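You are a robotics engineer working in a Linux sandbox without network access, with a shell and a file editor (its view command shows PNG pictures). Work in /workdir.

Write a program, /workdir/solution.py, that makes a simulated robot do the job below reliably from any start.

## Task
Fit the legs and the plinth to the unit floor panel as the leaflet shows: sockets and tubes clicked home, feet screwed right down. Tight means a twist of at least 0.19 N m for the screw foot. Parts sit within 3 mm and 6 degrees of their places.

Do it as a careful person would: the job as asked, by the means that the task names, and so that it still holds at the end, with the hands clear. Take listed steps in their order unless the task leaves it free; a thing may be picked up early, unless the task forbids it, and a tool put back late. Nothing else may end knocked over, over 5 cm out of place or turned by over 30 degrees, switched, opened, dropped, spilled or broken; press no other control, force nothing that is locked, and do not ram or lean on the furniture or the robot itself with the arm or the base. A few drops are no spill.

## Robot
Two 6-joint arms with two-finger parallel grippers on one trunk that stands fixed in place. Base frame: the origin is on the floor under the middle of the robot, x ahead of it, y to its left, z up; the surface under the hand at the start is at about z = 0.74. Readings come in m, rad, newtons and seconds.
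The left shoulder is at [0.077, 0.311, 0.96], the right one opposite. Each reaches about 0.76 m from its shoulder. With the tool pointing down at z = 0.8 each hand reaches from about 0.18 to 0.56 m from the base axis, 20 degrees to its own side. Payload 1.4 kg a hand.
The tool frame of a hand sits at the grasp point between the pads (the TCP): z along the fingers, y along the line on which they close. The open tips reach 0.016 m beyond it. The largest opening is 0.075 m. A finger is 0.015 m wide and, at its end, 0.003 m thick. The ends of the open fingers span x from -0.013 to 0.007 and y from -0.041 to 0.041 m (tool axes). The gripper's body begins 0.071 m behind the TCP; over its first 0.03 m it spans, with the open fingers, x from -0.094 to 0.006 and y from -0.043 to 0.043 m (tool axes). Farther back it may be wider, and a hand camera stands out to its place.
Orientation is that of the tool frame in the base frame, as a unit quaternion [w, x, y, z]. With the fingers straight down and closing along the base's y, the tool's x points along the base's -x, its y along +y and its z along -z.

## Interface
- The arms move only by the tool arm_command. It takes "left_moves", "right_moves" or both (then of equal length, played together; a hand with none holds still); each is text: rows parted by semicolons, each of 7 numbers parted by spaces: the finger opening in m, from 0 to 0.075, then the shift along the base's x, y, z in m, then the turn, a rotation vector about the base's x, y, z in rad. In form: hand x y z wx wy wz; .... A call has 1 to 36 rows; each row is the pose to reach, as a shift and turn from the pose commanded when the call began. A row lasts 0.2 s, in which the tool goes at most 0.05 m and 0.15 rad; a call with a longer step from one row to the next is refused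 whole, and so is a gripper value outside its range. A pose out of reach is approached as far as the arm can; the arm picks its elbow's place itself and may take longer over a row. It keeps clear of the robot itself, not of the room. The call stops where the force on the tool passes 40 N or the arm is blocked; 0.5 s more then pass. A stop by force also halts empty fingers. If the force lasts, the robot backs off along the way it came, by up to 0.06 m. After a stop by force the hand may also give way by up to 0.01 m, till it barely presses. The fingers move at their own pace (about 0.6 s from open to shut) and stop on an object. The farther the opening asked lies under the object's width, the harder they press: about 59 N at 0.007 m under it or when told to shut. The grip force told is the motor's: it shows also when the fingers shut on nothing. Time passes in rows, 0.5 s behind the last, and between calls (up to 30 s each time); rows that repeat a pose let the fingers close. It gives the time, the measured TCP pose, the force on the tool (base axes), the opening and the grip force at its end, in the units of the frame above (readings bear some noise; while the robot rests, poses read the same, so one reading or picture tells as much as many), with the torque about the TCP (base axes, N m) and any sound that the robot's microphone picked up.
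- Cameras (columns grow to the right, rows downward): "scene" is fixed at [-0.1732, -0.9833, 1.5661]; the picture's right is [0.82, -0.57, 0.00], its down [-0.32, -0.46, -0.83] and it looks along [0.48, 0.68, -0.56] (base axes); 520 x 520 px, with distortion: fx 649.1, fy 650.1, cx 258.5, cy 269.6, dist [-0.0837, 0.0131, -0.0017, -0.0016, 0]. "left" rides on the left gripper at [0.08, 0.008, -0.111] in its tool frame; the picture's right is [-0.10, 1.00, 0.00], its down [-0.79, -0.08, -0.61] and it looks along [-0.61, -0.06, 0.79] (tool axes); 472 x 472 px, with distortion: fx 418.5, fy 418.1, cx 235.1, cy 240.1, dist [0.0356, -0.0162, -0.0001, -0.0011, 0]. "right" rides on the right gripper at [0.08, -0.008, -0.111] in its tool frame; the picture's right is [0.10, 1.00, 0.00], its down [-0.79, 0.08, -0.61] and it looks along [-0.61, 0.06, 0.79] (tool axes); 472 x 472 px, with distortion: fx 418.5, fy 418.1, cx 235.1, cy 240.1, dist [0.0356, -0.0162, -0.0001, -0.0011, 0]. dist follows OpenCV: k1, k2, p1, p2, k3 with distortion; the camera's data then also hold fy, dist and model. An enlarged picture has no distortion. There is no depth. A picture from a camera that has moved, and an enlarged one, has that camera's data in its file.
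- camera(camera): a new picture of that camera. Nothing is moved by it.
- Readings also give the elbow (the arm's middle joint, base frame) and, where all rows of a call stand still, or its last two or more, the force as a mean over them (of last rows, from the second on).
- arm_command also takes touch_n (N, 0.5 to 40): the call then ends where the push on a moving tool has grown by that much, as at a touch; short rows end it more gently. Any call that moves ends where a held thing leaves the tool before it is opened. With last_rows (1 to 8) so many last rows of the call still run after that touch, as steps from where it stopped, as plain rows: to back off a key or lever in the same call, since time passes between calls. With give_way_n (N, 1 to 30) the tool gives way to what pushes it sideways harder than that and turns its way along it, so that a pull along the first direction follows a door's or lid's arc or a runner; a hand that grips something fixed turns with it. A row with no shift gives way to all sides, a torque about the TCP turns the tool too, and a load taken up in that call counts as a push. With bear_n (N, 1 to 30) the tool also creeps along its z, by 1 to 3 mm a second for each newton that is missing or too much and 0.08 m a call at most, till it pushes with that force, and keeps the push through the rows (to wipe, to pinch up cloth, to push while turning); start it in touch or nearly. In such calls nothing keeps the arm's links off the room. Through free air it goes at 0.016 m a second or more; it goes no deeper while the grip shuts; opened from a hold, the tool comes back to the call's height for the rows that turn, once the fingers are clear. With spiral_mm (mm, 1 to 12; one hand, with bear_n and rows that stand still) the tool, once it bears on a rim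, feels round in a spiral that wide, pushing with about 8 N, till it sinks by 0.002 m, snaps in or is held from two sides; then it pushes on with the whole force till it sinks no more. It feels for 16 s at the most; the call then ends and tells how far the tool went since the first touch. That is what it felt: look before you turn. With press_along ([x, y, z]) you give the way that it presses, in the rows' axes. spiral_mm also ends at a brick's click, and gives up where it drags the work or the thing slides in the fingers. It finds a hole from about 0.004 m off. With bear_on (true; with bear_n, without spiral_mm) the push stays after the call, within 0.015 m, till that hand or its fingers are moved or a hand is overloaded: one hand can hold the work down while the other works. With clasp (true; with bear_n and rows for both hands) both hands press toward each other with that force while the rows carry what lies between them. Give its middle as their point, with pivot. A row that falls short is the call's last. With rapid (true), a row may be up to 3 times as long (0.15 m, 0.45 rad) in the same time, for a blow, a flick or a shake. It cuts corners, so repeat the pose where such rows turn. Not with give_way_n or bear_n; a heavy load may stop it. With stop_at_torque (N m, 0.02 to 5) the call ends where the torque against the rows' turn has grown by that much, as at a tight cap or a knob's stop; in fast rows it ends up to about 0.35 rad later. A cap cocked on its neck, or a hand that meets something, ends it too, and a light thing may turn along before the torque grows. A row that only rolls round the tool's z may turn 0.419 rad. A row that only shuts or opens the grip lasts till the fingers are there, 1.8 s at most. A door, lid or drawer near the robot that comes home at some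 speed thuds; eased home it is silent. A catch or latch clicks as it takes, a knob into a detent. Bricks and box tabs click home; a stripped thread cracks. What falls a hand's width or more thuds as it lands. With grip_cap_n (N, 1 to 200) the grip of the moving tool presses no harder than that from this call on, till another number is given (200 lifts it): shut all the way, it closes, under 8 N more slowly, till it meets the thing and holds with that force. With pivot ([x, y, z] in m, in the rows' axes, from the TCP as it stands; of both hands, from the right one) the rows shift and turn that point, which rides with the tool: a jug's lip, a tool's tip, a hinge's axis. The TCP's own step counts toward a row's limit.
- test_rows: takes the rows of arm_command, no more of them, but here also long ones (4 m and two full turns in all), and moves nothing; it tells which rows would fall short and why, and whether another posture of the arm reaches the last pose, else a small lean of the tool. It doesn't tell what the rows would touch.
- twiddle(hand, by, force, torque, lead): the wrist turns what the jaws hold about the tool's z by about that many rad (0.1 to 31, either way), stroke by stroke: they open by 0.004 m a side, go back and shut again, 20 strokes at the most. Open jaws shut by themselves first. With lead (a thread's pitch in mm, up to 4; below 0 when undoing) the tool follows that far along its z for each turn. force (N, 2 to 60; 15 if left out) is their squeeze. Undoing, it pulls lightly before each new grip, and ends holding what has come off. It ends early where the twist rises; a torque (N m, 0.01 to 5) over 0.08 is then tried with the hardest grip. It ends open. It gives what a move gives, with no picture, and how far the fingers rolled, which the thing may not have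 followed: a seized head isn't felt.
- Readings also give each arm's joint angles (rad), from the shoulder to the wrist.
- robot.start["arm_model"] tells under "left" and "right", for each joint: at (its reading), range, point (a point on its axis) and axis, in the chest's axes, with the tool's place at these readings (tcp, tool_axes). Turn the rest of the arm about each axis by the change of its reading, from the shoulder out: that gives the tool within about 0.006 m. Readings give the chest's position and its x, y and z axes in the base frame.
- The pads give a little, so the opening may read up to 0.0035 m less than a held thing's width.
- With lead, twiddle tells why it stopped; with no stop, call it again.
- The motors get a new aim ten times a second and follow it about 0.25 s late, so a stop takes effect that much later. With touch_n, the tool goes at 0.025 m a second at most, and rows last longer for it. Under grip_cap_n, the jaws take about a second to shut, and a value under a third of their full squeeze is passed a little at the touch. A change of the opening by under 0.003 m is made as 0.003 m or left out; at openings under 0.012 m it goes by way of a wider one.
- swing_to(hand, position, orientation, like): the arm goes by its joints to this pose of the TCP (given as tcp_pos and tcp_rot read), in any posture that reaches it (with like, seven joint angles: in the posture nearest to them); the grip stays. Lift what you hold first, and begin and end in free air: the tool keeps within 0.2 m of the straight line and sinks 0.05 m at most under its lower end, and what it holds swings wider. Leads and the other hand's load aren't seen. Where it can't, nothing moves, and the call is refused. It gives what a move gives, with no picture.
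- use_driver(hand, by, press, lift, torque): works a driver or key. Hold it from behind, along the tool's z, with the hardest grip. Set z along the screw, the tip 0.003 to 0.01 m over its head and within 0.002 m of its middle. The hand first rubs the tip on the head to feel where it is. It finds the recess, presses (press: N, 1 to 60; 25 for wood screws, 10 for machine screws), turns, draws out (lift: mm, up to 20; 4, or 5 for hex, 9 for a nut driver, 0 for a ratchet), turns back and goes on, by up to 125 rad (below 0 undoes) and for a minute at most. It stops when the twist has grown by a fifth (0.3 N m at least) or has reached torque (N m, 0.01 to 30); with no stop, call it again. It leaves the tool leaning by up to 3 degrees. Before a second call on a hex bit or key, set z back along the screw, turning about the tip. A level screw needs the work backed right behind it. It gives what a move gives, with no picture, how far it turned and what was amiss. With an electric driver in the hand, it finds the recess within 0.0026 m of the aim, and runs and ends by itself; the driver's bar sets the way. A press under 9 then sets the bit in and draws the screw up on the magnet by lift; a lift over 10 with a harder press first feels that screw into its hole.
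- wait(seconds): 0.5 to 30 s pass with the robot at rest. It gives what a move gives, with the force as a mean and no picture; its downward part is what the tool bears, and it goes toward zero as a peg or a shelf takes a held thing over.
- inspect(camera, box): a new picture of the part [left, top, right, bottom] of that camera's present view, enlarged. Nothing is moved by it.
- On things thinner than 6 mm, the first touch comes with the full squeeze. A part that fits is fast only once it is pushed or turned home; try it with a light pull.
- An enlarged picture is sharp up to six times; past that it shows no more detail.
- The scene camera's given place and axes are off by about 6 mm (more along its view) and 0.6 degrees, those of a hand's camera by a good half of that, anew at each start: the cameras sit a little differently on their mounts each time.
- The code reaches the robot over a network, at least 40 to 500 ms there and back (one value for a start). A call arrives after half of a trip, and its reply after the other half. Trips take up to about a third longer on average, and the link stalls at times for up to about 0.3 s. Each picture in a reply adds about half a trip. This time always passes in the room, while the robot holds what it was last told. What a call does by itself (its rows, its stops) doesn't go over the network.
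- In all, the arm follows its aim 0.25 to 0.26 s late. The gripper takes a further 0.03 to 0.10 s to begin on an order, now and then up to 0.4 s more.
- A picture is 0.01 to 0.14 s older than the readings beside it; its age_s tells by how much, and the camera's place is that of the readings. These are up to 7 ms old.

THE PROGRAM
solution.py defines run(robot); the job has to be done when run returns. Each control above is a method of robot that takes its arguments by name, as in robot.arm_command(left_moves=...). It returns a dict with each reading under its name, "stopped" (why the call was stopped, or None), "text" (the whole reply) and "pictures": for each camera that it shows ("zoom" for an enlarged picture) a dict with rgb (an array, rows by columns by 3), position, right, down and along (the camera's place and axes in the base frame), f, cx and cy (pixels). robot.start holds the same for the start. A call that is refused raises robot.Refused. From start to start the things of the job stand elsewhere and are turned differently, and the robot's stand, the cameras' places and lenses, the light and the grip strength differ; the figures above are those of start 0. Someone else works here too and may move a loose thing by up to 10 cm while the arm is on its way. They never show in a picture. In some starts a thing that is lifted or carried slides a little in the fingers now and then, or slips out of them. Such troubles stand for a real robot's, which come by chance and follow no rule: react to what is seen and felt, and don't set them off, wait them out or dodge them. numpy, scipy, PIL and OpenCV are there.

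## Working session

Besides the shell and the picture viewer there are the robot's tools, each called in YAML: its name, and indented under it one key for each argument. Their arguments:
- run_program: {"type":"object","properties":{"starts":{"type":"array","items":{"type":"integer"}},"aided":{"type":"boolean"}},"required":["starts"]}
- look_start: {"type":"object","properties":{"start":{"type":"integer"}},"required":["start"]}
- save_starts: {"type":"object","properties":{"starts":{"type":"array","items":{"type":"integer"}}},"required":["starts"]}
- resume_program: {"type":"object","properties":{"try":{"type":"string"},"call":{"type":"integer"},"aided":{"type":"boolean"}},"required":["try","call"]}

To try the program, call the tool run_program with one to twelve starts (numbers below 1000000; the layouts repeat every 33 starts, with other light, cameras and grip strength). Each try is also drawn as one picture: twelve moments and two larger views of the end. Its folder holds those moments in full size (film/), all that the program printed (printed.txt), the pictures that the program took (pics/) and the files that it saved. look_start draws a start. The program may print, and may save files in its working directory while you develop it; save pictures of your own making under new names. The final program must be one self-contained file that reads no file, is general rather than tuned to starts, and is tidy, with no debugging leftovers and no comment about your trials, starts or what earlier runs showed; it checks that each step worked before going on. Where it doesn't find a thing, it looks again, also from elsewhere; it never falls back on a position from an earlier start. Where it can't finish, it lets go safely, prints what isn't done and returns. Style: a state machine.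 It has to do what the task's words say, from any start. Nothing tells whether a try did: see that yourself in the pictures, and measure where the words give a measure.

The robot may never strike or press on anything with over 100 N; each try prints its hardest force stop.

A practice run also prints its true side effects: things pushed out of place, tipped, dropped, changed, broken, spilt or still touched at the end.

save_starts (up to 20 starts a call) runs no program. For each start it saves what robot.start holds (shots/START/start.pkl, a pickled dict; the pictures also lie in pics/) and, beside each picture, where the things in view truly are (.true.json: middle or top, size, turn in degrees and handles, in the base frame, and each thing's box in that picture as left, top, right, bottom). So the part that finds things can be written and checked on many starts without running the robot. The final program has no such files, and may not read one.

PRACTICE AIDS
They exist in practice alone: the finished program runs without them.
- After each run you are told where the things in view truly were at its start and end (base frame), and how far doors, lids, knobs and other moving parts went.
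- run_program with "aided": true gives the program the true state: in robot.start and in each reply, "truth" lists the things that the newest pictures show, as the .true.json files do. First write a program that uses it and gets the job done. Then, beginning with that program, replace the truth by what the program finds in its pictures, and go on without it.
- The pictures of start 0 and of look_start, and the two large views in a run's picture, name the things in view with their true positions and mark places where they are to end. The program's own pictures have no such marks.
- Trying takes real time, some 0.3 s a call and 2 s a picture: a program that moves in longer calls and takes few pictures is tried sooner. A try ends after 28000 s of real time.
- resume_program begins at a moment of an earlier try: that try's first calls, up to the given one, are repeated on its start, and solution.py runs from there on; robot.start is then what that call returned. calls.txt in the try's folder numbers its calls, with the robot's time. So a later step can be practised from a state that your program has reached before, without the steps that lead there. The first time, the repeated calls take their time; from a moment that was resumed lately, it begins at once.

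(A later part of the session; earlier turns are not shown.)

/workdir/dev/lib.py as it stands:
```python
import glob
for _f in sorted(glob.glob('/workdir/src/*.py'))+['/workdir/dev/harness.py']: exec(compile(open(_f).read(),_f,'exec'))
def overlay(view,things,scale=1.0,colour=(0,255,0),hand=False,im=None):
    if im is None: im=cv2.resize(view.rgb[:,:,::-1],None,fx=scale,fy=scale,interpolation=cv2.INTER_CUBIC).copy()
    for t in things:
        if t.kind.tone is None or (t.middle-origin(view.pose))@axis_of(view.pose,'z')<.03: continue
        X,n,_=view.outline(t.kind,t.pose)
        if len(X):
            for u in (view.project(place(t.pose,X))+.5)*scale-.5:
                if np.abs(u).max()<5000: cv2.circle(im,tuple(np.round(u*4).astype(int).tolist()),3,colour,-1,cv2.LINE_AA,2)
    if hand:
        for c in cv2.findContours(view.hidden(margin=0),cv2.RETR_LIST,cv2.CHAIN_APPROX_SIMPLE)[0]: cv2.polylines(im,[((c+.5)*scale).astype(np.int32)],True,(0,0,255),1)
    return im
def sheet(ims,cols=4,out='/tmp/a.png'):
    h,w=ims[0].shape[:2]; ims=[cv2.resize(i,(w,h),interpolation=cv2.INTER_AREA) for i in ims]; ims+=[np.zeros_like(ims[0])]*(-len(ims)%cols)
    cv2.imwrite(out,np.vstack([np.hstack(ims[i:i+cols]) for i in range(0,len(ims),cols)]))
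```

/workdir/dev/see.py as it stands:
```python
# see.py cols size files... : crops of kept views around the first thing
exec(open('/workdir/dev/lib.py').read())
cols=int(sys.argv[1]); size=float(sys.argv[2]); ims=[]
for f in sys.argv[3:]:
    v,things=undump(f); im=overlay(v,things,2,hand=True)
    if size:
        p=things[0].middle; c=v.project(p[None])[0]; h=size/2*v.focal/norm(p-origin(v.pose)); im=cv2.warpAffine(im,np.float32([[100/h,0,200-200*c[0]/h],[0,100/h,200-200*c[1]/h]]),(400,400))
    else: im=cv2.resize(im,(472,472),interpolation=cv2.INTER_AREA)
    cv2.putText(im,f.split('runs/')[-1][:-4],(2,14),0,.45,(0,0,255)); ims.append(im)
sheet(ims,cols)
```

```bash
cd /workdir; cat src/20_arm.py src/60_rig.py
```

```text
# ---------------------------------------------------------------- the arms

SHOULDER = np.array([0.06, 0.3, 0.96])
UPPER_ARM = 0.264
FOREARM = np.array([0.245, 0.06])
WRIST = 0.074
HAND = shift(0.1663, 0, -0.044) @ spin("y", np.pi / 2)
LOWEST = np.array([-2.0, -1.0, -1.5, -1.536, -1.536, -2.059])
HIGHEST = np.array([2.0, 2.0, 1.45, 1.536, 1.536, 2.059])
STIFFNESS = np.array([80.0, 80.0, 80.0, 10.0, 10.0, 10.0])
OPEN = 0.075


class Arm:
    """Kinematics of one arm, and the gap between its readings, its commands and where it truly is.

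    The links lie off the readings by an offset, by sag under their weight and by play in the gears.
    aim is the command that stands. The readings trail it by a droop and by up to a dead band; lag says how much of
    that (-1 to 1) is taken up, and more is a push on something. push is the force and torque that the tool is to
    put on what it touches. failures are the tool poses at which a grip came to nothing.
    """

    GEAR_PLAY = np.array([0.14, 0.09, 0.03, 0.0, 0.07, 0.02]) * DEG
    FRICTION = np.array([0.38, 0.3, 0.55, 0.68, 0.72, 0.74]) * DEG
    LOAD_FRICTION = np.array([0, 0.125, 0.08, 0.45, 0.8, 0]) * DEG
    DROOP_GAIN = np.array([0.05, 0.35, 0.45, 0.5, 0.15, 0.1])

    def __init__(self, name, start):
        self.name = name
        self.side = 1 if name == "left" else -1
        self.base = SHOULDER * (1, self.side, 1)
        self.offset, self.droop, self.stiction = np.zeros(6), np.zeros(6), np.ones(6)
        self.flex = np.array([0.05, 0.05, 0.05, 1.0, 0.7, 0.7]) * DEG
        self.opening = OPEN
        self.load, self.held_width = None, 0.0
        self.push, self.failures = None, []
        self.note(start)
        self.aim, self.unsure = self.read, np.full(6, 0.1)
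        self.given_mount = inverse(self.forward(self.read)) @ camera_pose(start["pictures"][name])
        self.mount = self.given_mount

    def note(self, reply):
        q = reply[self.name + "_joint angles"]
        self.read = np.array([-self.side * q[0], q[1], q[3] - np.pi / 2, q[4],
                              self.side * (q[5] - np.pi / 2), -self.side * q[6]])
        self.force = np.array(reply[self.name + "_force"])
        self.torque = np.array(reply[self.name + "_ft_torque"])
        self.width = reply[self.name + "_gripper_width"]

    def links(self, joints):
        """The frames behind each joint, and the tool's."""
        q = np.moveaxis(joints, -1, 0)
        steps = [shift(*self.base) @ spin("z", q[0]), shift(0.02) @ spin("y", q[1]),
                 shift(z=UPPER_ARM) @ spin("y", q[2]), shift(FOREARM[0], 0, FOREARM[1]) @ spin("y", q[3]),
                 shift(WRIST) @ spin("z", q[4]), spin("x", q[5]), HAND]
        return list(itertools.accumulate(steps, np.matmul))

    def forward(self, joints):
        return self.links(joints)[-1]

    def solve(self, tool):
        """Joint angles for tool poses, and how far (rad) they keep from all limits; below 0: out of reach."""
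        wrist = tool @ inverse(HAND)
        x, y, z = np.moveaxis(origin(wrist) - self.base, -1, 0)
        swing = np.arctan2(y, x)
        m = spin("z", -swing) @ wrist
        pitch = np.arctan2(-m[..., 2, 0], m[..., 0, 0])
        pitch = np.where(pitch < -2, pitch + 2 * np.pi, pitch)
        out, rise = np.hypot(x, y) - 0.02 - WRIST * np.cos(pitch), z + WRIST * np.sin(pitch)
        span, fore = np.hypot(out, rise), norm(FOREARM)
        at_shoulder = np.arccos(np.clip((UPPER_ARM ** 2 + span ** 2 - fore ** 2) / (2 * UPPER_ARM * span), -1, 1))
        at_wrist = np.arccos(np.clip((fore ** 2 + span ** 2 - UPPER_ARM ** 2) / (2 * fore * span), -1, 1))
        shoulder = np.pi / 2 - np.arctan2(rise, out) - at_shoulder
        slope = np.arctan2(FOREARM[1], FOREARM[0]) - np.arctan2(rise, out) + at_wrist
        joints = np.stack([swing, shoulder, slope - shoulder, pitch - slope, np.arcsin(np.clip(m[..., 1, 0], -1, 1)),
                           np.arctan2(-m[..., 1, 2], m[..., 1, 1])], -1)
        read = joints - self.offset
        room = np.minimum(read - LOWEST, HIGHEST - read).min(-1)
        room = np.minimum(room, 1.4 - np.abs(joints[..., 4]))
        return joints, np.minimum(room, 8 * (UPPER_ARM + fore - span))

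    def gravity(self, joints):
        links = self.links(joints)
        weights = [(origin(links[2]), 1.15), (origin(links[3]), 0.75), (origin(links[4]), 0.55),
                   (origin(links[5]) + 0.06 * axis_of(links[5], "x"), 0.7)]
        moments = [sum(np.sum(axis_of(links[j], axis) * np.cross(at - origin(links[j]), -9.81 * mass * UP), -1)
                       for at, mass in weights[min(max(j - 1, 0), 3):]) for j, axis in enumerate("zyyyzx")]
        return np.stack(moments, -1)

    def moments(self, joints, push):
        """The joint torques that make the tool push with a force and a torque."""
        links = self.links(joints)
        return np.stack([np.sum(axis_of(link, axis) * (np.cross(origin(links[-1]) - origin(link), push[:3]) + push[3:]), -1)
                         for link, axis in zip(links, "zyyyzx")], -1)

    def bias(self, joints):
        return self.offset + self.flex * self.gravity(joints)

    def band(self, joints):
        return self.stiction * (self.FRICTION + self.LOAD_FRICTION * np.abs(self.gravity(joints)))

    def slack(self, lag):
        return -self.GEAR_PLAY * np.clip(lag, -1, 1)

    def true(self, read, lag):
        strain = self.flex * STIFFNESS * self.band(read) * (lag - np.clip(lag, -1.3, 1.3))
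        return read + self.bias(read + self.offset) + self.slack(lag) - strain

    @property
    def joints(self):
        return self.true(self.read, self.lag)

    @property
    def tool(self):
        return self.forward(self.joints)

    @property
    def lag(self):
        return (self.aim - self.read - self.droop) / self.band(self.read)

    @property
    def vagueness(self):
        """How much coarser the tool is placed because the arm is nearly stretched."""
        return 0.003 * np.clip((-0.6 - self.read[2]) / 0.25, 0, 1)

    @property
    def span(self):
        """How far the fingers will be apart."""
        return self.width if self.load else self.opening

    def aims(self, path):
        """Commands that take the links along a path of true joint angles, and the lag at each."""
        joints = np.vstack([self.joints, path])
        wanted = joints - self.bias(joints)
        lags = [np.clip(self.lag, -1.3, 1.3)]
        for step in np.diff(wanted, axis=0):
            lags.append(np.clip(lags[-1] + step / (0.08 * DEG), np.minimum(lags[-1], -1), np.maximum(lags[-1], 1)))
        lags = np.array(lags)
        aims = wanted - self.slack(lags) + lags * self.band(wanted) + self.droop
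        if self.push is not None:
            aims += (1 / STIFFNESS + self.flex) * self.moments(joints, self.push)
        return np.vstack([self.aim, np.clip(aims[1:], LOWEST + 0.004, HIGHEST - 0.004)]), lags

    def observe(self, reply, aim, lag):
        """Takes the readings after a command, and learns from the joints that it dragged through free air.

        After a stop (no aim) the robot commands about the pose it has got to.
        """
        before = self.read
        self.note(reply)
        if aim is None:
            self.aim, self.unsure = self.read, np.full(6, 0.8)
            return
        self.aim = aim
        dragged = (np.abs(self.read - before) > 0.3 * DEG) & (np.abs(lag) > 0.95) & (self.push is None)
        miss = dragged * (self.lag - np.sign(lag))
        if np.abs(miss).max() > 2.5:
            self.unsure = np.full(6, 0.8)
        self.aim = aim - self.unsure * miss * self.band(self.read)
        miss = (1 - self.unsure) * np.clip(miss, -1, 1)
        self.droop = self.droop + self.DROOP_GAIN * miss * self.band(self.read)
        self.stiction = self.stiction * (1 + 0.05 * miss * np.sign(lag))
        self.unsure = np.maximum(self.unsure / (1 + dragged * self.unsure), 0.04)


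def drive(robot, paths, hold=2, **options):
    """Sends arms along paths of true joint angles (of equal length) and returns the last reply."""
    plans = {arm: np.hstack(arm.aims(np.atleast_2d(path))) for arm, path in paths.items()}
    needs = []
    for arm, plan in plans.items():
        tools = arm.forward(plan[:, :6])
        steps = between(tools[:-1], tools[1:])
        needs += [norm(steps[:, :3]) / 0.045, norm(steps[:, 3:]) / 0.135]
    counts = np.max(needs, 0).astype(int) + 1
    ticks = np.concatenate([[0]] + [k + np.arange(1, n + 1) / n for k, n in enumerate(counts)] + [[len(counts)] * hold])
    plans = {arm: np.array([np.interp(ticks, np.arange(len(plan)), column) for column in plan.T]).T
             for arm, plan in plans.items()}
    for first in range(0, len(ticks) - 1, 36):
        last = min(first + 36, len(ticks) - 1)
        moves = {}
        for arm, plan in plans.items():
            tools = arm.forward(plan[first:last + 1, :6])
            moves[arm.name + "_moves"] = as_rows(arm.opening, between(tools[0], tools[1:]))
        reply = robot.arm_command(**moves, **options)
        if "out of reach" in reply["text"]:
            reply = dict(reply, stopped="out of reach")
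        for arm, plan in plans.items():
            arm.observe(reply, None if reply["stopped"] else plan[last, :6], plan[last, 6:])
        if reply["stopped"]:
            break
    return reply


def as_rows(opening, twists):
    return "; ".join(" ".join(f"{value:.5f}" for value in (opening, *twist)) for twist in twists)


def camera_pose(picture):
    pose = shift(*picture["position"])
    pose[:3, :3] = Rotation.from_matrix(np.c_[picture["right"], picture["down"], picture["along"]]).as_matrix()
    return pose
# ---------------------------------------------------------------- moving and looking

class Rig:
    """Both arms with their cameras, and what is known of the things around them."""

    def __init__(self, robot):
        self.robot = robot
        self.arms = [Arm(name, robot.start) for name in ("right", "left")]
        self.casts = {"right": 0.3, "left": 0.3}
        self.frames = {name: picture["rgb"].shape[:2] for name, picture in robot.start["pictures"].items()}
        self.latest = {}
        self.panel, self.clicks = None, 0
        self.things = [Thing(PLATFORM, shift())]

    def other(self, arm):
        return self.arms[1 - self.arms.index(arm)]

    def obstacles(self, *left_out):
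        return [thing for thing in self.things if thing not in left_out]

    def loose(self, kind):
        return [thing for thing in self.things if thing.kind is kind and thing.seat is None]

    def fitted(self, kind=None, hole=None):
        return [thing for thing in self.things if thing.seat and kind in (None, thing.kind) and hole in (None, thing.seat[1])]

    def seat(self, kind, hole):
        return self.panel.pose @ (PLINTH_SEAT if kind is PLINTH else shift(*HOLES[hole] + SEATS[kind][0] * UP))

    def place_panel(self, pose):
        """Takes a new pose of the panel, and with it of all that is fitted to it."""
        change = shift(*origin(pose)[:2], self.panel.pose[2, 3]) @ spin("z", heading(pose)) @ inverse(self.panel.pose)
        for thing in [self.panel] + self.fitted():
            thing.pose = change @ thing.pose

    def resting(self, arm):
        return np.array([0.45 * arm.side, -0.2, 0.25, 1.35, 0, 0])

    def park(self, arm):
        if np.abs(arm.joints - self.resting(arm)).max() > 0.2:
            self.travel(arm, self.resting(arm), hold=0, alone=False)

    def move(self, paths, hold=2, **options):
        reply = drive(self.robot, paths, hold, **options)
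        self.clicks += "snap" in reply["text"] or "click" in reply["text"]
        for arm in paths:
            if arm.load and arm.width < arm.held_width - 0.005:
                where, arm.load = origin(arm.tool), None
                raise Setback(f"a part slipped out of the {arm.name} hand", where)
        return reply

    def slide(self, arm, *tools, step=0.012, hold=2):
        """Goes straight from pose to pose."""
        path = np.vstack([glide(start, end, step) for start, end in zip((arm.tool,) + tools, tools)])
        return self.move({arm: arm.solve(path)[0]}, hold)

    def back_off(self, arm):
        """Draws the hand away from what it is close to."""
        arm.push = None
        tools = way_out(arm.tool, LIFT)
        if clearance(arm, arm.joints, self.things, load=arm.load) < 0.015 and arm.solve(np.array(tools))[1].min() > 0:
            self.slide(arm, *tools)

    def set_jaws(self, openings, squeeze=FIRM):
        for arm, opening in openings.items():
            arm.opening = opening
        reply = self.robot.arm_command(**{arm.name + "_moves": as_rows(arm.opening, np.zeros((1, 6))) for arm in openings},
                                       grip_cap_n=int(squeeze))
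        for arm in openings:
            arm.note(reply)

    def travel(self, arm, goal, hold=2, alone=True):
        """Goes to the joint angles through free air, slowly at the end so that no joint coasts."""
        if alone:
            self.park(self.other(arm))
        for _ in range(4):
            path = route(arm, goal, self.things + [arm_as_thing(self.other(arm))], 100)
            if path is None:
                self.back_off(arm)
                continue
            last_step = goal - np.vstack([arm.joints, path])[-2]
            if not self.move({arm: np.vstack([path[:-1], goal - np.outer((0.45, 0.15, 0), last_step)])}, hold)["stopped"]:
                return
        raise Setback(f"no free way for the {arm.name} arm")

    def settle(self, arm, tool, within=0.0007):
        """Nudges the arm until the tool is at the pose."""
        for _ in range(3):
            miss = between(arm.tool, tool)
            if norm(miss[:3]) < within and norm(miss[3:]) < 12 * within:
                break
            self.move({arm: arm.solve(tool)[0]})

    def look(self, arm, at=None, field=0.14):
        """A picture by the arm's camera; or an enlarged one that spans so wide a field at a point."""
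        box = np.array([0, 0, *self.frames[arm.name][::-1]])
        if at is not None:
            whole = self.latest[arm.name]
            seen = place(inverse(arm.tool @ arm.mount), at[None])[0]
            half = np.clip(whole.focal * field / 2 / seen[2], 45, box[2] / 2)
            middle = np.clip(whole.centre + whole.focal * seen[:2] / seen[2], half, box[2:] - half)
            box = np.r_[middle - half, middle + half].round()
        picture = self.robot.inspect(camera=arm.name, box=[int(edge) for edge in box])["pictures"]["zoom"]
        view = View(picture, arm, self.casts[arm.name])
        if at is None:
            self.latest[arm.name] = view
        else:
            view.white = whole.white
        return view

    def can_travel(self, arm, goal):
        return route(arm, goal, self.things + [arm_as_thing(self.other(arm))]) is not None

    def tour(self, arm, postures):
        """A picture from each posture to which there is a way, nearest first."""
        postures, views = list(postures), []
        while postures:
            self.park(self.other(arm))
            goal = postures.pop(int(np.argmin([norm(joints - arm.joints) for joints in postures])))
            if self.can_travel(arm, goal):
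                self.travel(arm, goal)
                views.append(self.look(arm))
        return views

    def peer(self, points, distances, facing=np.zeros(3)):
        """A picture by a free hand that shows as many of the points as can be, and looks about the given way."""
        options = []
        for arm in (arm for arm in self.arms if not arm.load):
            other = self.other(arm)
            things = self.things + [arm_as_thing(other, None if other.load else self.resting(other))]
            solid = [thing for thing in self.things if thing.kind.tone in ("black", "navy")] + things[-1:]
            for joints in viewpoints(arm, points, distances, things, 4000, margin=0.015)[:120]:
                camera = arm.forward(joints) @ arm.mount
                merit = (self.latest[arm.name].would_show(camera, points, solid).mean() - 0.02 * norm(joints - arm.joints)
                         + 0.6 * unit(points.mean(0) - origin(camera)) @ facing)
                options.append((merit, arm, joints))
        for _, arm, joints in sorted(options, key=lambda option: -option[0])[:20]:
            if not self.other(arm).load:
                self.park(self.other(arm))
            if self.can_travel(arm, joints):
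                self.travel(arm, joints, alone=False)
                return self.look(arm)
        raise Setback("no place to look from")

    def sweep(self, arm):
        """Pictures of the table ahead of the arm, from heights that are safe whatever stands there."""
        postures = []
        for bearing, out in itertools.product((-40, -10, 20), (0.24, 0.4)):
            tools = (shift(*arm.base[:2], 0.955) @ spin("z", bearing * DEG * arm.side) @ shift(out)
                     @ pointing(0, np.arange(-0.4, 0.5, 0.05)))
            joints, room = arm.solve(tools)
            postures.append(joints[np.argmax(room > 0.08)])
        return self.tour(arm, postures)

    def cover(self, points, views, times, arms, worth=0.015, farthest=0.55):
        """More pictures, until each of the points has been seen from so many sides, or no picture is worth while."""
        options = [(view.arm, None, view.pose, view) for view in views]
        for arm in arms:
            sample = self.latest[arm.name]
            near = points[norm(points - arm.base) < 0.85]
            postures = viewpoints(arm, near, (0.22, farthest - 0.05), self.things, margin=0.015)[:250] if len(near) else []
            options += [(arm, joints, arm.forward(joints) @ arm.mount, sample) for joints in postures]
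        rays = np.array([points - origin(pose) for _, _, pose, _ in options])
        solid = [thing for thing in self.things if thing.kind in (PLINTH, TUBE)]
        seen = np.array([sample.would_show(pose, points, solid) for _, _, pose, sample in options]) & (norm(rays) < farthest)
        rays, fresh, counts, chosen = rays / norm(rays)[..., None], seen.copy(), np.zeros(len(points)), []
        for turn in range(len(views) + 20):
            gains = fresh @ np.maximum(times - counts, 0)
            best = turn if turn < len(views) else int(np.argmax(gains))
            if turn >= len(views):
                if gains[best] <= worth * len(points):
                    break
                chosen.append(options[best])
            counts += fresh[best]
            fresh &= ~(seen[best] & (np.sum(rays * rays[best], -1) > np.cos(15 * DEG)))
        return [view for arm in arms for view in self.tour(arm, [joints for own, joints, _, _ in chosen if own is arm])]

    def find_panel(self, arms):
        """Takes the panel's pose afresh from wide views."""
        half, views = PANEL.pieces[0].half[:2], []
        table = Map(0.004, TABLE + 0.018, origin(self.panel.pose), (0.33, 0.33))
        for around, turn, times, least in ((0.0, 40, 1, 0.78), (0.0, 40, 2, 0.7), (0.1, 80, 2, 0.45)):
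            points = np.column_stack(grid(*np.linspace(-half - around, half + around, 6).T, [0]))
            views += self.cover(place(self.panel.pose, points), views, times, arms, 0.08)
            rough = table.match(table.wood(views), half, heading(self.panel.pose) + np.arange(-turn, turn + 1, 2) * DEG)[1]
            options = []
            for start, favour in ((self.panel.pose, 0.05), (moved(rough, table.height * UP), 0)):
                legs = [Thing(part.kind, start @ inverse(self.panel.pose) @ part.pose) for part in self.fitted()]
                found = Thing(PANEL, Fit(views, PANEL, start, [0.01, 0.01, 0, 0, 0, 0.04], (16, 10, 6, 4, 3), legs).pose)
                options.append((agreement(found, views, legs) + favour, found))
            quality, found = max(options, key=lambda option: option[0])
            say("  find_panel", len(views), (between(self.panel.pose, found.pose) * 1e3).round(1), [round(option[0], 2) for option in options])  # dev
            for view in views: keep(f"wide{views.index(view)}", view, [found])  # dev
            if quality > least:
                return self.place_panel(found.pose)
        raise Setback("the panel is not in sight")

    def balance(self, name, views):
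        self.casts[name] = colour_cast(views)
        for view in views:
            view.cast = self.casts[name]
```

```bash
cd /workdir; grep -n "CARRY" runs/060_start229/trace.txt | head; n=$(grep -n "CARRY" runs/060_start229/trace.txt | head -1 | cut -d: -f1); tail -n +$n runs/060_start229/trace.txt | head -50 | cut -c1-220
```

```text
535:[1134 2268s] CARRY right x0.13 h0.086 t68 m55>55 blind0.3 | left x-0.14 h0.086 t68 m40>40 blind0.3 cost 11.3 z0.75 rest
553:[1173 2361s] CARRY right x0.14 h0.086 t68 m50>25 blind0.2 | left x-0.14 h0.100 t72 m30>30 blind0.7 cost 10.1 z0.81 final
[1134 2268s] CARRY right x0.13 h0.086 t68 m55>55 blind0.3 | left x-0.14 h0.086 t68 m40>40 blind0.3 cost 11.3 z0.75 rest
[1137 2292s]   board right [-2.  0. -2. -8. 15.  3.] 88 0.6900
[1139 2297s]   board left [-8.  1.  1.  1.  5.  3.] 110 0.6700
[1148 2314s]   ! arm_command stopped in row 1 (left hand): the held thing left the tool; the commanded pose is now the measured one | stopped in row 1 (left hand): the held thing left the tool; the commanded pose is now 
[1148 2314s]   shut [(0.0492, 0.0483, array([ 0., -2.,  3., -2., -7.,  3.])), (0.0344, 0.0344, array([  1.,  -0.,  -1.,   2., -18., -18.]))]
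[1149 2315s]   clasped [(0.0496, array([-0., -1.,  3., -0., -6.,  6.])), (0.0346, array([  0.,  -2.,  -1.,  -1., -19., -22.]))]
[1150 2320s]   slid [(0.0391, 0.0381, 56, 55), (0.0312, 0.0281, 36, 39)] [  8. -10.   3. -96. -40.  23.]
[1151 2320s]   slid? [ -3.   6.  -4.  31. -15.  39.] 149 0.6000 near 112 0.4600
[1151 2320s]   board left [ -3.   6.  -4.  31. -15.  39.] 149 0.6000
[1152 2320s]   board right [-1.  6.  1. 19. -1. 41.] 123 0.7400
[1163 2344s]   find_panel 2 [-1.9 -0.9  0.   0.   0.  -5.9] [np.float64(0.93), np.float64(0.86)]
[1166 2350s]   leg 0 [-0.4  2.7  1.1 17.5 -6.9 -0. ] 216 0.7500
[1166 2350s]   clip 0 -32.8000 68.0000 68.0000 27.0000
[1167 2350s]   TRUE plinth clip [ 1.  -0.9  0. ] yaw -33 tilt 0 panel [0.543, -0.112] -96.0000
[1170 2355s]   leg 1 [-1.1  0.7  0.2  7.9 -6.5  0. ] 192 0.8100
[1170 2355s]   clip 1 1.5000 61.0000 61.0000 9.0000
[1171 2355s]   TRUE plinth clip [-0.3 -0.7  0. ] yaw 1 tilt 0 panel [0.543, -0.112] -96.0000
[1173 2361s]   relocate plinth [  9. -13.  -2.  -8. -18.  16.] 123 0.8800
[1173 2361s] CARRY right x0.14 h0.086 t68 m50>25 blind0.2 | left x-0.14 h0.100 t72 m30>30 blind0.7 cost 10.1 z0.81 final
[1176 2370s]   board right [-1.  4. -0.  4. 30.  8.] 102 0.7800
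[1178 2375s]   board left [-3.  3. -1. 11. 17. 15.] 101 0.7700
[1187 2391s]   shut [(0.0431, 0.0426, array([  8.,  -4.,  10.,  -7., -38., -13.])), (0.0279, 0.0285, array([  1.,  -3.,   4.,  -6., -13., -10.]))]
[1188 2392s]   clasped [(0.0429, array([  8.,  -5.,  11.,  -6., -39., -13.])), (0.0277, array([  1.,  -4.,   5.,  -6., -14., -13.]))]
[1190 2394s]   TRUE short navy plinth [-1.4  3.8 -0.2] yaw 17 tilt 1 panel [0.543, -0.112] -96.0000
[1192 2400s]   ! arm_command stopped in row 5 (right hand): the held thing left the tool; the commanded pose is now the measured one | stopped in row 5 (right hand): the held thing left the tool; the commanded pose is no
[1192 2400s]   carried [0.035, 0.0245] [-6. -9. -6. -3. 10. 42.]
[1193 2402s] SETBACK take_plinth a part slipped out of the left hand 
[1195 2407s]   settle [  0.3  10.4  31.6  97.5 -80.8  -3. ] [0.0291, 0.0]
[1196 2409s]   settle [ -0.6  -1.6  -0.7 -30.1  -6.2  11.2] [0.0291, 0.0]
[1197 2410s]   settle [ -2.2   9.8   0.7  93.8   2.4 -33.6] [0.0291, 0.0]
[1199 2415s]   settle [  7.3  -9.9  11.8 -84.5 -24.4  49.3] [0.0291, 0.0]
[1200 2417s]   settle [   8.1  -12.3   11.2 -124.8  -26.8   47.2] [0.0289, 0.0]
[1201 2419s]   settle [ 11.2 -10.2  21.5 -47.4 -54.7  37.7] [0.0289, 0.0]
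[1214 2450s]   find_panel 2 [0.3 0.7 0.  0.  0.  2.8] [np.float64(0.85), np.float64(0.59)]
[1246 2505s]   former []
[1246 2505s] survey 15 0 missing []
[1250 2516s]   leg 0 [-1.8  1.7  1.6 -2.4  0.7  0. ] 171 0.6700
[1250 2516s]   clip 0 -47.8000 31.0000 0.0000 14.0000
[1254 2528s]   leg 0 [ -4.4  -0.5   1.6 -12.1  -0.   -0. ] 214 0.7900
[1254 2528s]   clip 0 -48.3000 35.0000 5.0000 18.0000
[1258 2540s]   leg 0 [-1.4  2.   1.4 -5.2  2.8  0. ] 166 0.6400
[1258 2540s]   clip 0 -49.9000 63.0000 10.0000 15.0000
[1259 2540s]   TRUE plinth clip [-0.6  0.5  1. ] yaw -42 tilt 7 panel [0.542, -0.112] -96.0000
[1262 2545s]   leg 1 [ -1.3   1.1   1.2  15.2 -19.4  -0.1] 189 0.6100
[1262 2545s]   clip 1 -0.4000 31.0000 31.0000 13.0000
[1263 2545s]   TRUE plinth clip [-0.8  0.3  0. ] yaw 1 tilt 0 panel [0.542, -0.112] -96.0000
[1265 2552s]   relocate plinth [ 21.   4.   1.   8. -16. -52.] 27 0.2100
[1265 2552s] SETBACK check_clips the plinth is not where it was 
[1270 2563s]   find_panel 2 [-1.8  0.8  0.   0.   0.  -1.6] [np.float64(0.76), np.float64(0.45)]
[1280 2590s]   find_panel 6 [-1.8  0.7  0.   0.   0.  -2.5] [np.float64(0.78), np.float64(0.69)]
```

```bash
cd /workdir; for r in runs/05[3-9]_* runs/060_*; do if grep -q CARRY $r/trace.txt 2>/dev/null; then s=${r##*start}; echo "$r L$((s%33)) $(grep CARRY $r/trace.txt | cut -c1-150 | sed 's/.*CARRY//' | tr '\n' '|') $(grep -E 'RESULT|END' $r/trace.txt | tail -1 | cut -c1-60)"; fi; done | cut -c1-330; cat dev/layouts.py | head -40
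```

```text
runs/053_start114 L15  right x0.13 h0.098 t76 m55>30 blind0.5 | left x-0.13 h0.100 t72 m55>25 blind0.3 cost 15.6 z0.80 final| [144 274s] RESULT recover
runs/053_start130 L31  right x0.14 h0.100 t72 m50>30 blind0.3 | left x-0.14 h0.098 t76 m30>30 blind0.5 cost 10.9 z0.80 final| [137 288s] RESULT recover
runs/053_start147 L15  right x0.13 h0.100 t72 m55>30 blind0.3 | left x-0.13 h0.113 t72 m55>20 blind0.5 cost 16.0 z0.80 final| [142 257s] RESULT recover
runs/053_start15 L15  right x0.13 h0.098 t76 m55>25 blind0.3 | left x-0.13 h0.100 t72 m55>30 blind0.3 cost 15.5 z0.80 final| [145 322s] RESULT hang_plinth
runs/053_start163 L31  right x0.14 h0.100 t72 m50>25 blind0.5 | left x-0.14 h0.111 t76 m30>30 blind0.7 cost 11.5 z0.80 final| [138 265s] RESULT recover
runs/053_start180 L15  right x0.13 h0.098 t76 m55>25 blind0.5 | left x-0.13 h0.100 t72 m60>30 blind0.5 cost 16.6 z0.80 final| [148 288s] RESULT recover
runs/053_start196 L31  right x0.13 h0.086 t68 m55>25 blind0.2 | left x-0.14 h0.098 t76 m30>30 blind0.3 cost 11.0 z0.80 final| [137 248s] RESULT recover
runs/053_start31 L31  right x0.13 h0.086 t68 m55>25 blind0.2 | left x-0.14 h0.100 t72 m35>35 blind0.5 cost 11.6 z0.80 final| [145 326s] RESULT hang_plinth
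runs/053_start48 L15  right x0.13 h0.098 t76 m55>30 blind0.5 | left x-0.13 h0.100 t72 m55>20 blind0.3 cost 15.8 z0.80 final| [142 311s] RESULT recover
runs/053_start64 L31  right x0.14 h0.100 t72 m50>30 blind0.5 | left x-0.14 h0.098 t76 m30>30 blind0.3 cost 10.9 z0.80 final| [137 287s] RESULT recover
runs/053_start81 L15  right x0.13 h0.098 t76 m55>25 blind0.5 | left x-0.13 h0.100 t72 m55>25 blind0.5 cost 16.1 z0.80 final| [140 260s] RESULT recover
runs/053_start97 L31  right x0.14 h0.100 t72 m50>30 blind0.3 | left x-0.14 h0.111 t76 m30>30 blind0.7 cost 11.0 z0.80 final| [141 260s] RESULT recover
runs/054_start114 L15  right x0.13 h0.098 t76 m55>55 blind0.5 | left x-0.14 h0.113 t72 m50>50 blind0.7 cost 14.7 z0.74 rest| right x0.13 h0.101 t68 m55>55 blind0.5 | left x-0.15 h0.101 t68 m20>20 blind0.3 cost 9.3 z0.74 rest| [177 376s] RESULT survey
runs/054_start130 L31  right x0.14 h0.100 t72 m50>50 blind0.7 | left x-0.14 h0.086 t68 m35>35 blind0.2 cost 9.8 z0.75 rest| right x0.14 h0.111 t76 m50>50 blind0.7 | left x-0.15 h0.087 t64 m10>10 blind0.0 cost 8.4 z0.74 rest| right x0.14 h0.100 t72 m45>30 blind0.3 | left x-0.15 h0.086 t68 m25>25 blind0.2 cost 8.6 z0.80 final| [18
runs/054_start147 L15  right x0.14 h0.097 t80 m50>50 blind0.7 | left x-0.14 h0.113 t72 m50>50 blind0.7 cost 14.4 z0.74 rest| right x0.13 h0.100 t72 m55>55 blind0.7 | left x-0.15 h0.087 t64 m20>20 blind0.2 cost 9.6 z0.74 rest| right x0.14 h0.100 t72 m35>35 blind0.3 | left x-0.15 h0.101 t68 m25>25 blind0.3 cost 6.7 z0.80 final| [1
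runs/054_start163 L31  right x0.14 h0.100 t72 m50>50 blind0.7 | left x-0.14 h0.086 t68 m40>40 blind0.2 cost 10.3 z0.75 rest| right x0.13 h0.100 t72 m55>55 blind0.7 | left x-0.15 h0.086 t68 m5>5 blind0.0 cost 8.5 z0.74 rest| right x0.13 h0.117 t60 m60>60 blind0.8 | left x-0.15 h0.086 t68 m5>5 blind0.0 cost 10.8 z0.74 rest| right 
runs/054_start48 L15  right x0.13 h0.098 t76 m55>55 blind0.5 | left x-0.13 h0.113 t72 m55>55 blind0.7 cost 15.3 z0.74 rest| right x0.14 h0.100 t72 m50>50 blind0.5 | left x-0.15 h0.101 t68 m25>25 blind0.3 cost 9.2 z0.74 rest| right x0.14 h0.100 t72 m40>30 blind0.3 | left x-0.15 h0.101 t68 m25>25 blind0.3 cost 7.8 z0.80 final| [19
runs/054_start64 L31  right x0.14 h0.111 t76 m45>45 blind0.7 | left x-0.14 h0.086 t68 m35>35 blind0.2 cost 10.1 z0.75 rest| right x0.15 h0.108 t48 m20>20 blind0.2 | left x-0.13 h0.100 t72 m55>55 blind0.3 cost 8.6 z0.75 rest| right x0.15 h0.118 t56 m30>30 blind0.5 | left x-0.14 h0.085 t72 m30>30 blind0.2 cost 7.1 z0.80 final| [19
runs/054_start81 L15  right x0.14 h0.097 t80 m50>50 blind0.7 | left x-0.14 h0.113 t72 m50>50 blind0.7 cost 14.1 z0.74 rest| right x0.13 h0.087 t64 m55>55 blind0.3 | left x-0.15 h0.087 t64 m20>20 blind0.2 cost 8.8 z0.74 rest| right x0.14 h0.098 t76 m30>30 blind0.7 | left x-0.15 h0.101 t68 m25>25 blind0.3 cost 6.3 z0.80 final| [19
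runs/054_start97 L31  right x0.14 h0.100 t72 m50>50 blind0.7 | left x-0.14 h0.100 t72 m35>35 blind0.5 cost 10.3 z0.74 rest| right x0.14 h0.100 t72 m50>50 blind0.7 | left x-0.15 h0.087 t64 m10>10 blind0.0 cost 7.8 z0.74 rest| right x0.14 h0.100 t72 m45>30 blind0.3 | left x-0.15 h0.077 t64 m25>25 blind0.2 cost 8.7 z0.80 final| [19
runs/055_start114 L15  right x0.13 h0.100 t72 m55>55 blind0.5 | left x-0.14 h0.113 t72 m50>50 blind0.7 cost 27.0 z0.74 rest| right x0.14 h0.085 t72 m40>20 blind0.2 | left x-0.15 h0.086 t68 m25>25 blind0.2 cost 7.6 z0.80 final| [177 368s] RESULT survey
runs/055_start130 L31  right x0.14 h0.110 t80 m45>30 blind0.7 | left x-0.14 h0.100 t72 m35>35 blind0.5 cost 14.2 z0.80 final| [163 357s] RESULT survey
runs/055_start15 L15  right x0.14 h0.111 t76 m50>50 blind0.7 | left x-0.14 h0.113 t72 m50>50 blind0.7 cost 25.1 z0.74 rest| right x0.14 h0.100 t72 m40>40 blind0.5 | left x-0.13 h0.113 t72 m55>55 blind0.7 cost 20.0 z0.74 rest| right x0.15 h0.098 t76 m25>25 blind0.3 | left x-0.14 h0.098 t76 m30>30 blind0.5 cost 6.1 z0.80 final| [1
runs/055_start163 L31  right x0.14 h0.110 t80 m45>30 blind0.7 | left x-0.14 h0.111 t76 m30>30 blind0.7 cost 14.6 z0.80 final| [157 306s] RESULT survey
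runs/055_start31 L31  right x0.14 h0.110 t80 m45>25 blind0.5 | left x-0.14 h0.098 t76 m30>30 blind0.5 cost 13.2 z0.80 final| [144 335s] RESULT hang_plinth
runs/055_start48 L15  right x0.13 h0.111 t76 m55>55 blind0.7 | left x-0.13 h0.100 t72 m55>55 blind0.7 cost 30.2 z0.74 rest| right x0.14 h0.100 t72 m35>35 blind0.5 | left x-0.14 h0.085 t72 m30>30 blind0.3 cost 7.9 z0.80 final| [169 385s] RESULT hang_plinth
runs/055_start64 L31  right x0.14 h0.110 t80 m45>30 blind0.7 | left x-0.14 h0.100 t72 m35>35 blind0.3 cost 13.9 z0.80 final| [161 338s] RESULT survey
runs/055_start81 L15  right x0.13 h0.100 t72 m55>55 blind0.7 | left x-0.14 h0.111 t76 m50>50 blind0.7 cost 28.7 z0.74 rest| right x0.14 h0.098 t76 m45>25 blind0.5 | left x-0.15 h0.101 t68 m20>20 blind0.3 cost 10.9 z0.80 final| [164 329s] RESULT hang_plinth
runs/055_start97 L31  right x0.14 h0.110 t80 m45>30 blind0.7 | left x-0.14 h0.100 t72 m35>35 blind0.5 cost 14.5 z0.80 final| [142 256s] RESULT hang_plinth
runs/056_start114 L15  right x0.13 h0.100 t72 m55>55 blind0.5 | left x-0.13 h0.113 t72 m55>55 blind0.7 cost 15.6 z0.74 rest| [156 350s] RESULT survey
runs/056_start130 L31  right x0.14 h0.100 t72 m50>50 blind0.7 | left x-0.14 h0.086 t68 m35>35 blind0.2 cost 10.2 z0.75 rest| right x0.14 h0.086 t68 m50>25 blind0.2 | left x-0.15 h0.086 t68 m25>25 blind0.2 cost 8.7 z0.81 final| [172 386s] RESULT hang_plinth
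runs/056_start147 L15  right x0.14 h0.111 t76 m50>50 blind0.7 | left x-0.14 h0.113 t72 m50>50 blind0.7 cost 14.5 z0.74 rest| right x0.14 h0.098 t76 m35>30 blind0.5 | left x-0.14 h0.101 t68 m30>30 blind0.5 cost 8.3 z0.81 final| [174 355s] RESULT hang_plinth
runs/056_start163 L31  right x0.14 h0.100 t72 m50>50 blind0.7 | left x-0.14 h0.086 t68 m35>35 blind0.2 cost 10.1 z0.75 rest| right x0.13 h0.100 t72 m55>25 blind0.5 | left x-0.14 h0.086 t68 m30>30 blind0.2 cost 10.8 z0.81 final| [170 342s] RESULT hang_plinth
runs/056_start31 L31  right x0.14 h0.110 t80 m45>45 blind0.7 | left x-0.14 h0.086 t68 m35>35 blind0.2 cost 9.7 z0.75 rest| right x0.14 h0.100 t72 m40>30 blind0.3 | left x-0.15 h0.086 t68 m25>25 blind0.2 cost 7.6 z0.81 final| [167 412s] RESULT hang_plinth
runs/056_start36 L3  right x0.14 h0.098 t76 m45>45 blind0.7 | left x-0.15 h0.090 t56 m5>5 blind0.0 cost 6.6 z0.74 rest| right x0.14 h0.100 t72 m35>35 blind0.3 | left x-0.15 h0.074 t44 m5>5 blind0.0 cost 5.2 z0.81 final| [171 419s] RESULT hang_plinth
runs/056_start64 L31  right x0.14 h0.111 t76 m45>45 blind0.7 | left x-0.14 h0.086 t68 m35>35 blind0.2 cost 9.8 z0.75 rest| right x0.14 h0.100 t72 m45>30 blind0.5 | left x-0.15 h0.086 t68 m25>25 blind0.2 cost 8.5 z0.81 final| [169 368s] RESULT hang_plinth
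runs/056_start69 L3  right x0.14 h0.097 t80 m45>45 blind0.7 | left x-0.15 h0.090 t56 m5>5 blind0.0 cost 6.6 z0.74 rest| right x0.14 h0.069 t60 m35>25 blind0.2 | left x-0.15 h0.074 t44 m5>5 blind0.0 cost 5.4 z0.81 final| [174 353s] RESULT hang_plinth
runs/056_start97 L31  right x0.14 h0.100 t72 m50>50 blind0.7 | left x-0.14 h0.100 t72 m35>35 blind0.5 cost 10.3 z0.75 rest| right x0.13 h0.100 t72 m55>30 blind0.3 | left x-0.15 h0.086 t68 m25>25 blind0.2 cost 9.6 z0.81 final| [164 326s] RESULT hang_plinth
runs/058_start200 L2  right x0.15 h0.085 t72 m20>20 blind0.2 | left x-0.15 h0.085 t72 m25>25 blind0.3 cost 4.7 z0.81 final| [943 1909s] END [] 0 setbacks
runs/058_start210 L12  right x0.14 h0.087 t64 m35>35 blind0.2 | left x-0.14 h0.086 t68 m30>30 blind0.2 cost 5.8 z0.91 rest| left x-0.01 h0.109 t35 m0>0 blind1.0 cost 5.1 z0.91 final| left x-0.01 h0.110 t20 m0>0 blind1.0 cost 4.8 z0.81 final| [1242 2587s] END [] 2 setbacks
runs/060_start212 L14  right x0.15 h0.085 t72 m5>5 blind0.0 | left x-0.14 h0.085 t72 m30>30 blind0.2 cost 4.3 z0.81 final| [983 2031s] END [] 1 setbacks
runs/060_start213 L15  right x0.13 h0.111 t76 m55>55 blind0.7 | left x-0.14 h0.111 t76 m50>50 blind0.7 cost 15.5 z0.74 rest| right x0.14 h0.098 t76 m35>35 blind0.7 | left x-0.14 h0.098 t76 m30>30 blind0.7 cost 8.6 z0.81 final| [1012 1985s] END [] 1 setbacks
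runs/060_start214 L16  right x0.15 h0.074 t44 m5>5 blind0.0 | left x-0.14 h0.076 t68 m35>25 blind0.2 cost 5.4 z0.81 final| [969 2012s] END [] 0 setbacks
runs/060_start215 L17  right x0.15 h0.070 t56 m20>20 blind0.2 | left x-0.15 h0.089 t60 m10>10 blind0.0 cost 3.4 z0.81 final| [914 1959s] END [] 1 setbacks
runs/060_start216 L18  right x0.15 h0.069 t60 m25>25 blind0.2 | left x-0.15 h0.069 t60 m5>5 blind0.0 cost 3.5 z0.81 final| [1035 2095s] END [] 1 setbacks
runs/060_start217 L19  right x0.14 h0.100 t72 m40>30 blind0.3 | left x-0.15 h0.086 t68 m25>25 blind0.2 cost 7.5 z0.81 final| [1426 2948s] END ['plinth 1'] 10 setbacks
runs/060_start218 L20  right x0.15 h0.069 t60 m10>10 blind0.0 | left x-0.15 h0.070 t56 m20>20 blind0.2 cost 3.3 z0.81 final| [936 1790s] END [] 0 setbacks
runs/060_start219 L21  right x0.14 h0.098 t76 m30>30 blind0.7 | left x-0.15 h0.090 t56 m10>10 blind0.0 cost 4.9 z0.81 final| [1028 2150s] END [] 1 setbacks
runs/060_start220 L22  right x0.14 h0.076 t68 m30>30 blind0.2 | left x-0.15 h0.070 t56 m10>10 blind0.0 cost 4.2 z0.81 final| right x0.15 h0.076 t40 m5>5 blind0.0 | left x-0.15 h0.074 t44 m5>5 blind0.0 cost 2.2 z0.81 final| [1039 2255s] END [] 1 setbacks
runs/060_start221 L23  right x0.15 h0.086 t68 m25>25 blind0.3 | left x-0.15 h0.077 t64 m15>15 blind0.0 cost 4.4 z0.81 final| [957 2186s] END [] 1 setbacks
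runs/060_start222 L24  right x0.15 h0.085 t72 m10>10 blind0.2 | left x-0.15 h0.085 t72 m20>20 blind0.2 cost 4.0 z0.81 final| [880 1738s] END [] 0 setbacks
runs/060_start229 L31  right x0.13 h0.086 t68 m55>55 blind0.3 | left x-0.14 h0.086 t68 m40>40 blind0.3 cost 11.3 z0.75 rest| right x0.14 h0.086 t68 m50>25 blind0.2 | left x-0.14 h0.100 t72 m30>30 blind0.7 cost 10.1 z0.81 final| [1643 3308s] END ['plinth 1'] 10 setbacks
import json
def layout(s):
    seen = {}
    for f in sorted(glob.glob(f'/workdir/shots/{s}/pics/*.true.json'), key=lambda f: 'scene' not in f):
        d = json.load(open(f)); d = d if isinstance(d, list) else d.get('things', d)
        for t in d: seen.setdefault((t['name'], tuple(np.round(t['centre'], 2))), t)
    truth = list(seen.values()); tp = true_things(truth, 'panel')[0]
    panel = shift(*tp['centre'][:2], 0.758) @ spin('z', tp['yaw'] * DEG)
    return panel, things_from_truth(truth, panel), truth
def fake_rig(s):
    class R: start = pickle.load(open(f'/workdir/shots/{s}/start.pkl', 'rb'))
    rig = Rig(R); panel, things, truth = layout(s)
    rig.things = [Thing(PLATFORM, shift()), Thing(ROOM, shift(*origin(panel)[:2], TABLE)), Thing(PANEL, panel)] + things
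    return rig
```

```bash
cd /workdir; cat dev/lg.py | head -40; python3 dev/lg.py 060_start229 1186 1196 | cut -c1-260; cat dev/bite.py
```

```text
# lg.py run_start from to [thing] [text width]: the calls
import pickle,sys,numpy as np,re
np.set_printoptions(precision=3,suppress=True,linewidth=200)
L=pickle.load(open(f'/workdir/runs/{sys.argv[1]}/log.pkl','rb'))
n0=int(re.match(r'\[(\d+)',open(f'/workdir/runs/{sys.argv[1]}/trace.txt').readlines()[-1]).group(1))-len(L)
last=None
for i in range(int(sys.argv[2]),int(sys.argv[3])+1):
    name,kw,d=L[i-1-n0]; h='left' if 'left_moves' in kw or kw.get('camera')=='left' else 'right'
    rows=kw.get(h+'_moves','').split(';')
    if name=='inspect': print(i,'look',kw['camera'])
    else: print(i,h,len(rows),np.array(d[h+'_tcp_pos']),d[h+'_force'],d[h+'_gripper_width'],d['stopped'] or '',' '.join(l for l in d['text'].split('\n') if not l.startswith(('left_','right_','chest','clock','left joints','right joints')))[:int(sys.argv[5]) if len(sys.argv)>5 else 100])
    if len(sys.argv)>4 and d.get('truth'):
        t=[(t['centre'],t['yaw'],t['tilt']) for t in d['truth'] if sys.argv[4] in t['name']]
        if t!=last: print('    ',t)
        last=t
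1186 left 3 [0.7   0.074 0.834] [-0.2, 0.4, -1.6] 0.05  
1187 left 1 [0.699 0.073 0.835] [-3.4, 2.1, -0.5] 0.0279  
1188 left 3 [0.698 0.069 0.836] [-1.0, 5.7, -1.5] 0.0277  
1189 left 3 [0.698 0.068 0.837] [1.0, 6.3, -1.9] 0.0279  
1190 look right
1191 left 15 [0.696 0.072 0.889] [-3.4, 4.7, -6.6] 0.0277  
1192 left 5 [0.683 0.056 0.892] [0.9, 0.1, 0.4] 0.0245 stopped in row 5 (right hand): the held thing left the tool; the commanded pose is now the measured one stopped in row 5 (right hand): the held thing left the tool; the commanded pose is now the measured 
1193 left 6 [0.685 0.019 0.939] [-10.1, 2.5, 1.1] 0.0  
1194 left 4 [0.677 0.03  0.991] [-1.9, 0.4, -1.9] 0.0  
1195 left 17 [0.66  0.012 0.971] [-0.5, 0.0, 2.2] 0.0  
1196 left 5 [0.666 0.013 0.926] [-2.8, -0.7, 0.9] 0.0  
# bite.py run_start from to : finger tips in the true plinth's frame
exec(open('/workdir/dev/lib.py').read())
run,a,b=sys.argv[1],int(sys.argv[2]),int(sys.argv[3])
cks=[f for f in sorted(glob.glob(f'/workdir/runs/{run}/ck_*.pkl')) if int(f.split('ck_')[1][:4])<=a]
job=undump(cks[-1])[0]; rig=job.rig; L=pickle.load(open(f'/workdir/runs/{run}/log.pkl','rb')); P=None
for i in range(a,b+1):
    n,kw,d=L[i-1]
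    for t in d.get('truth') or []:
        if 'navy' in t['name']: P=shift(*t['centre'])@spin('z',t['yaw']*DEG)@shift(*-PLINTH.middle); tt=t
    if n!='arm_command' or P is None: continue
    out=[]; pos=[]
    for arm in rig.arms:
        arm.note(d); T=arm.forward(arm.true(arm.read,np.zeros(6))); G=inverse(P)@T; w=arm.width; pos.append(origin(T))
        tips=place(G,np.array([(-0.003,s*w/2,0.016) for s in (-1,1)])); tips=tips[np.argsort(tips[:,1])]
        cmd=kw.get(arm.name+'_moves','0').split(';')[-1].split()[0]
        out.append(f"{arm.name[0]} w{w*1e3:.1f}/{float(cmd)*1e3:.0f} skew{skew_of(G)/DEG:.0f} near{(150-abs(tips[0,0])*1e3):.0f},{tips[0,1]*1e3:.0f},{tips[0,2]*1e3:.0f} far{(150-abs(tips[1,0])*1e3):.0f},{tips[1,1]*1e3:.0f},{tips[1,2]*1e3:.0f} gf{d[arm.name+'_gripper_force']}")
    print(i,*out,f'sep {norm(pos[0]-pos[1])*1e3:.0f}',tt['centre'],tt['tilt'],sep=' | ')
```

```bash
cd /workdir; ls runs/060_start229/v_11[3-9]* ; python3 dev/see.py 3 0.3 runs/060_start229/v_1137* runs/060_start229/v_1139* runs/060_start229/v_1151* runs/060_start229/v_1152* runs/060_start229/v_1173* runs/060_start229/v_1176*
```

```text
runs/060_start229/v_1130_clip1.pkl
runs/060_start229/v_1130_leg1.pkl
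runs/060_start229/v_1134_relocate.pkl
runs/060_start229/v_1137_boardr.pkl
runs/060_start229/v_1139_boardl.pkl
runs/060_start229/v_1151_boardl.pkl
runs/060_start229/v_1152_boardr.pkl
runs/060_start229/v_1163_wide0.pkl
runs/060_start229/v_1163_wide1.pkl
runs/060_start229/v_1166_clip0.pkl
runs/060_start229/v_1166_leg0.pkl
runs/060_start229/v_1170_clip1.pkl
runs/060_start229/v_1170_leg1.pkl
runs/060_start229/v_1173_relocate.pkl
runs/060_start229/v_1176_boardr.pkl
runs/060_start229/v_1178_boardl.pkl
```

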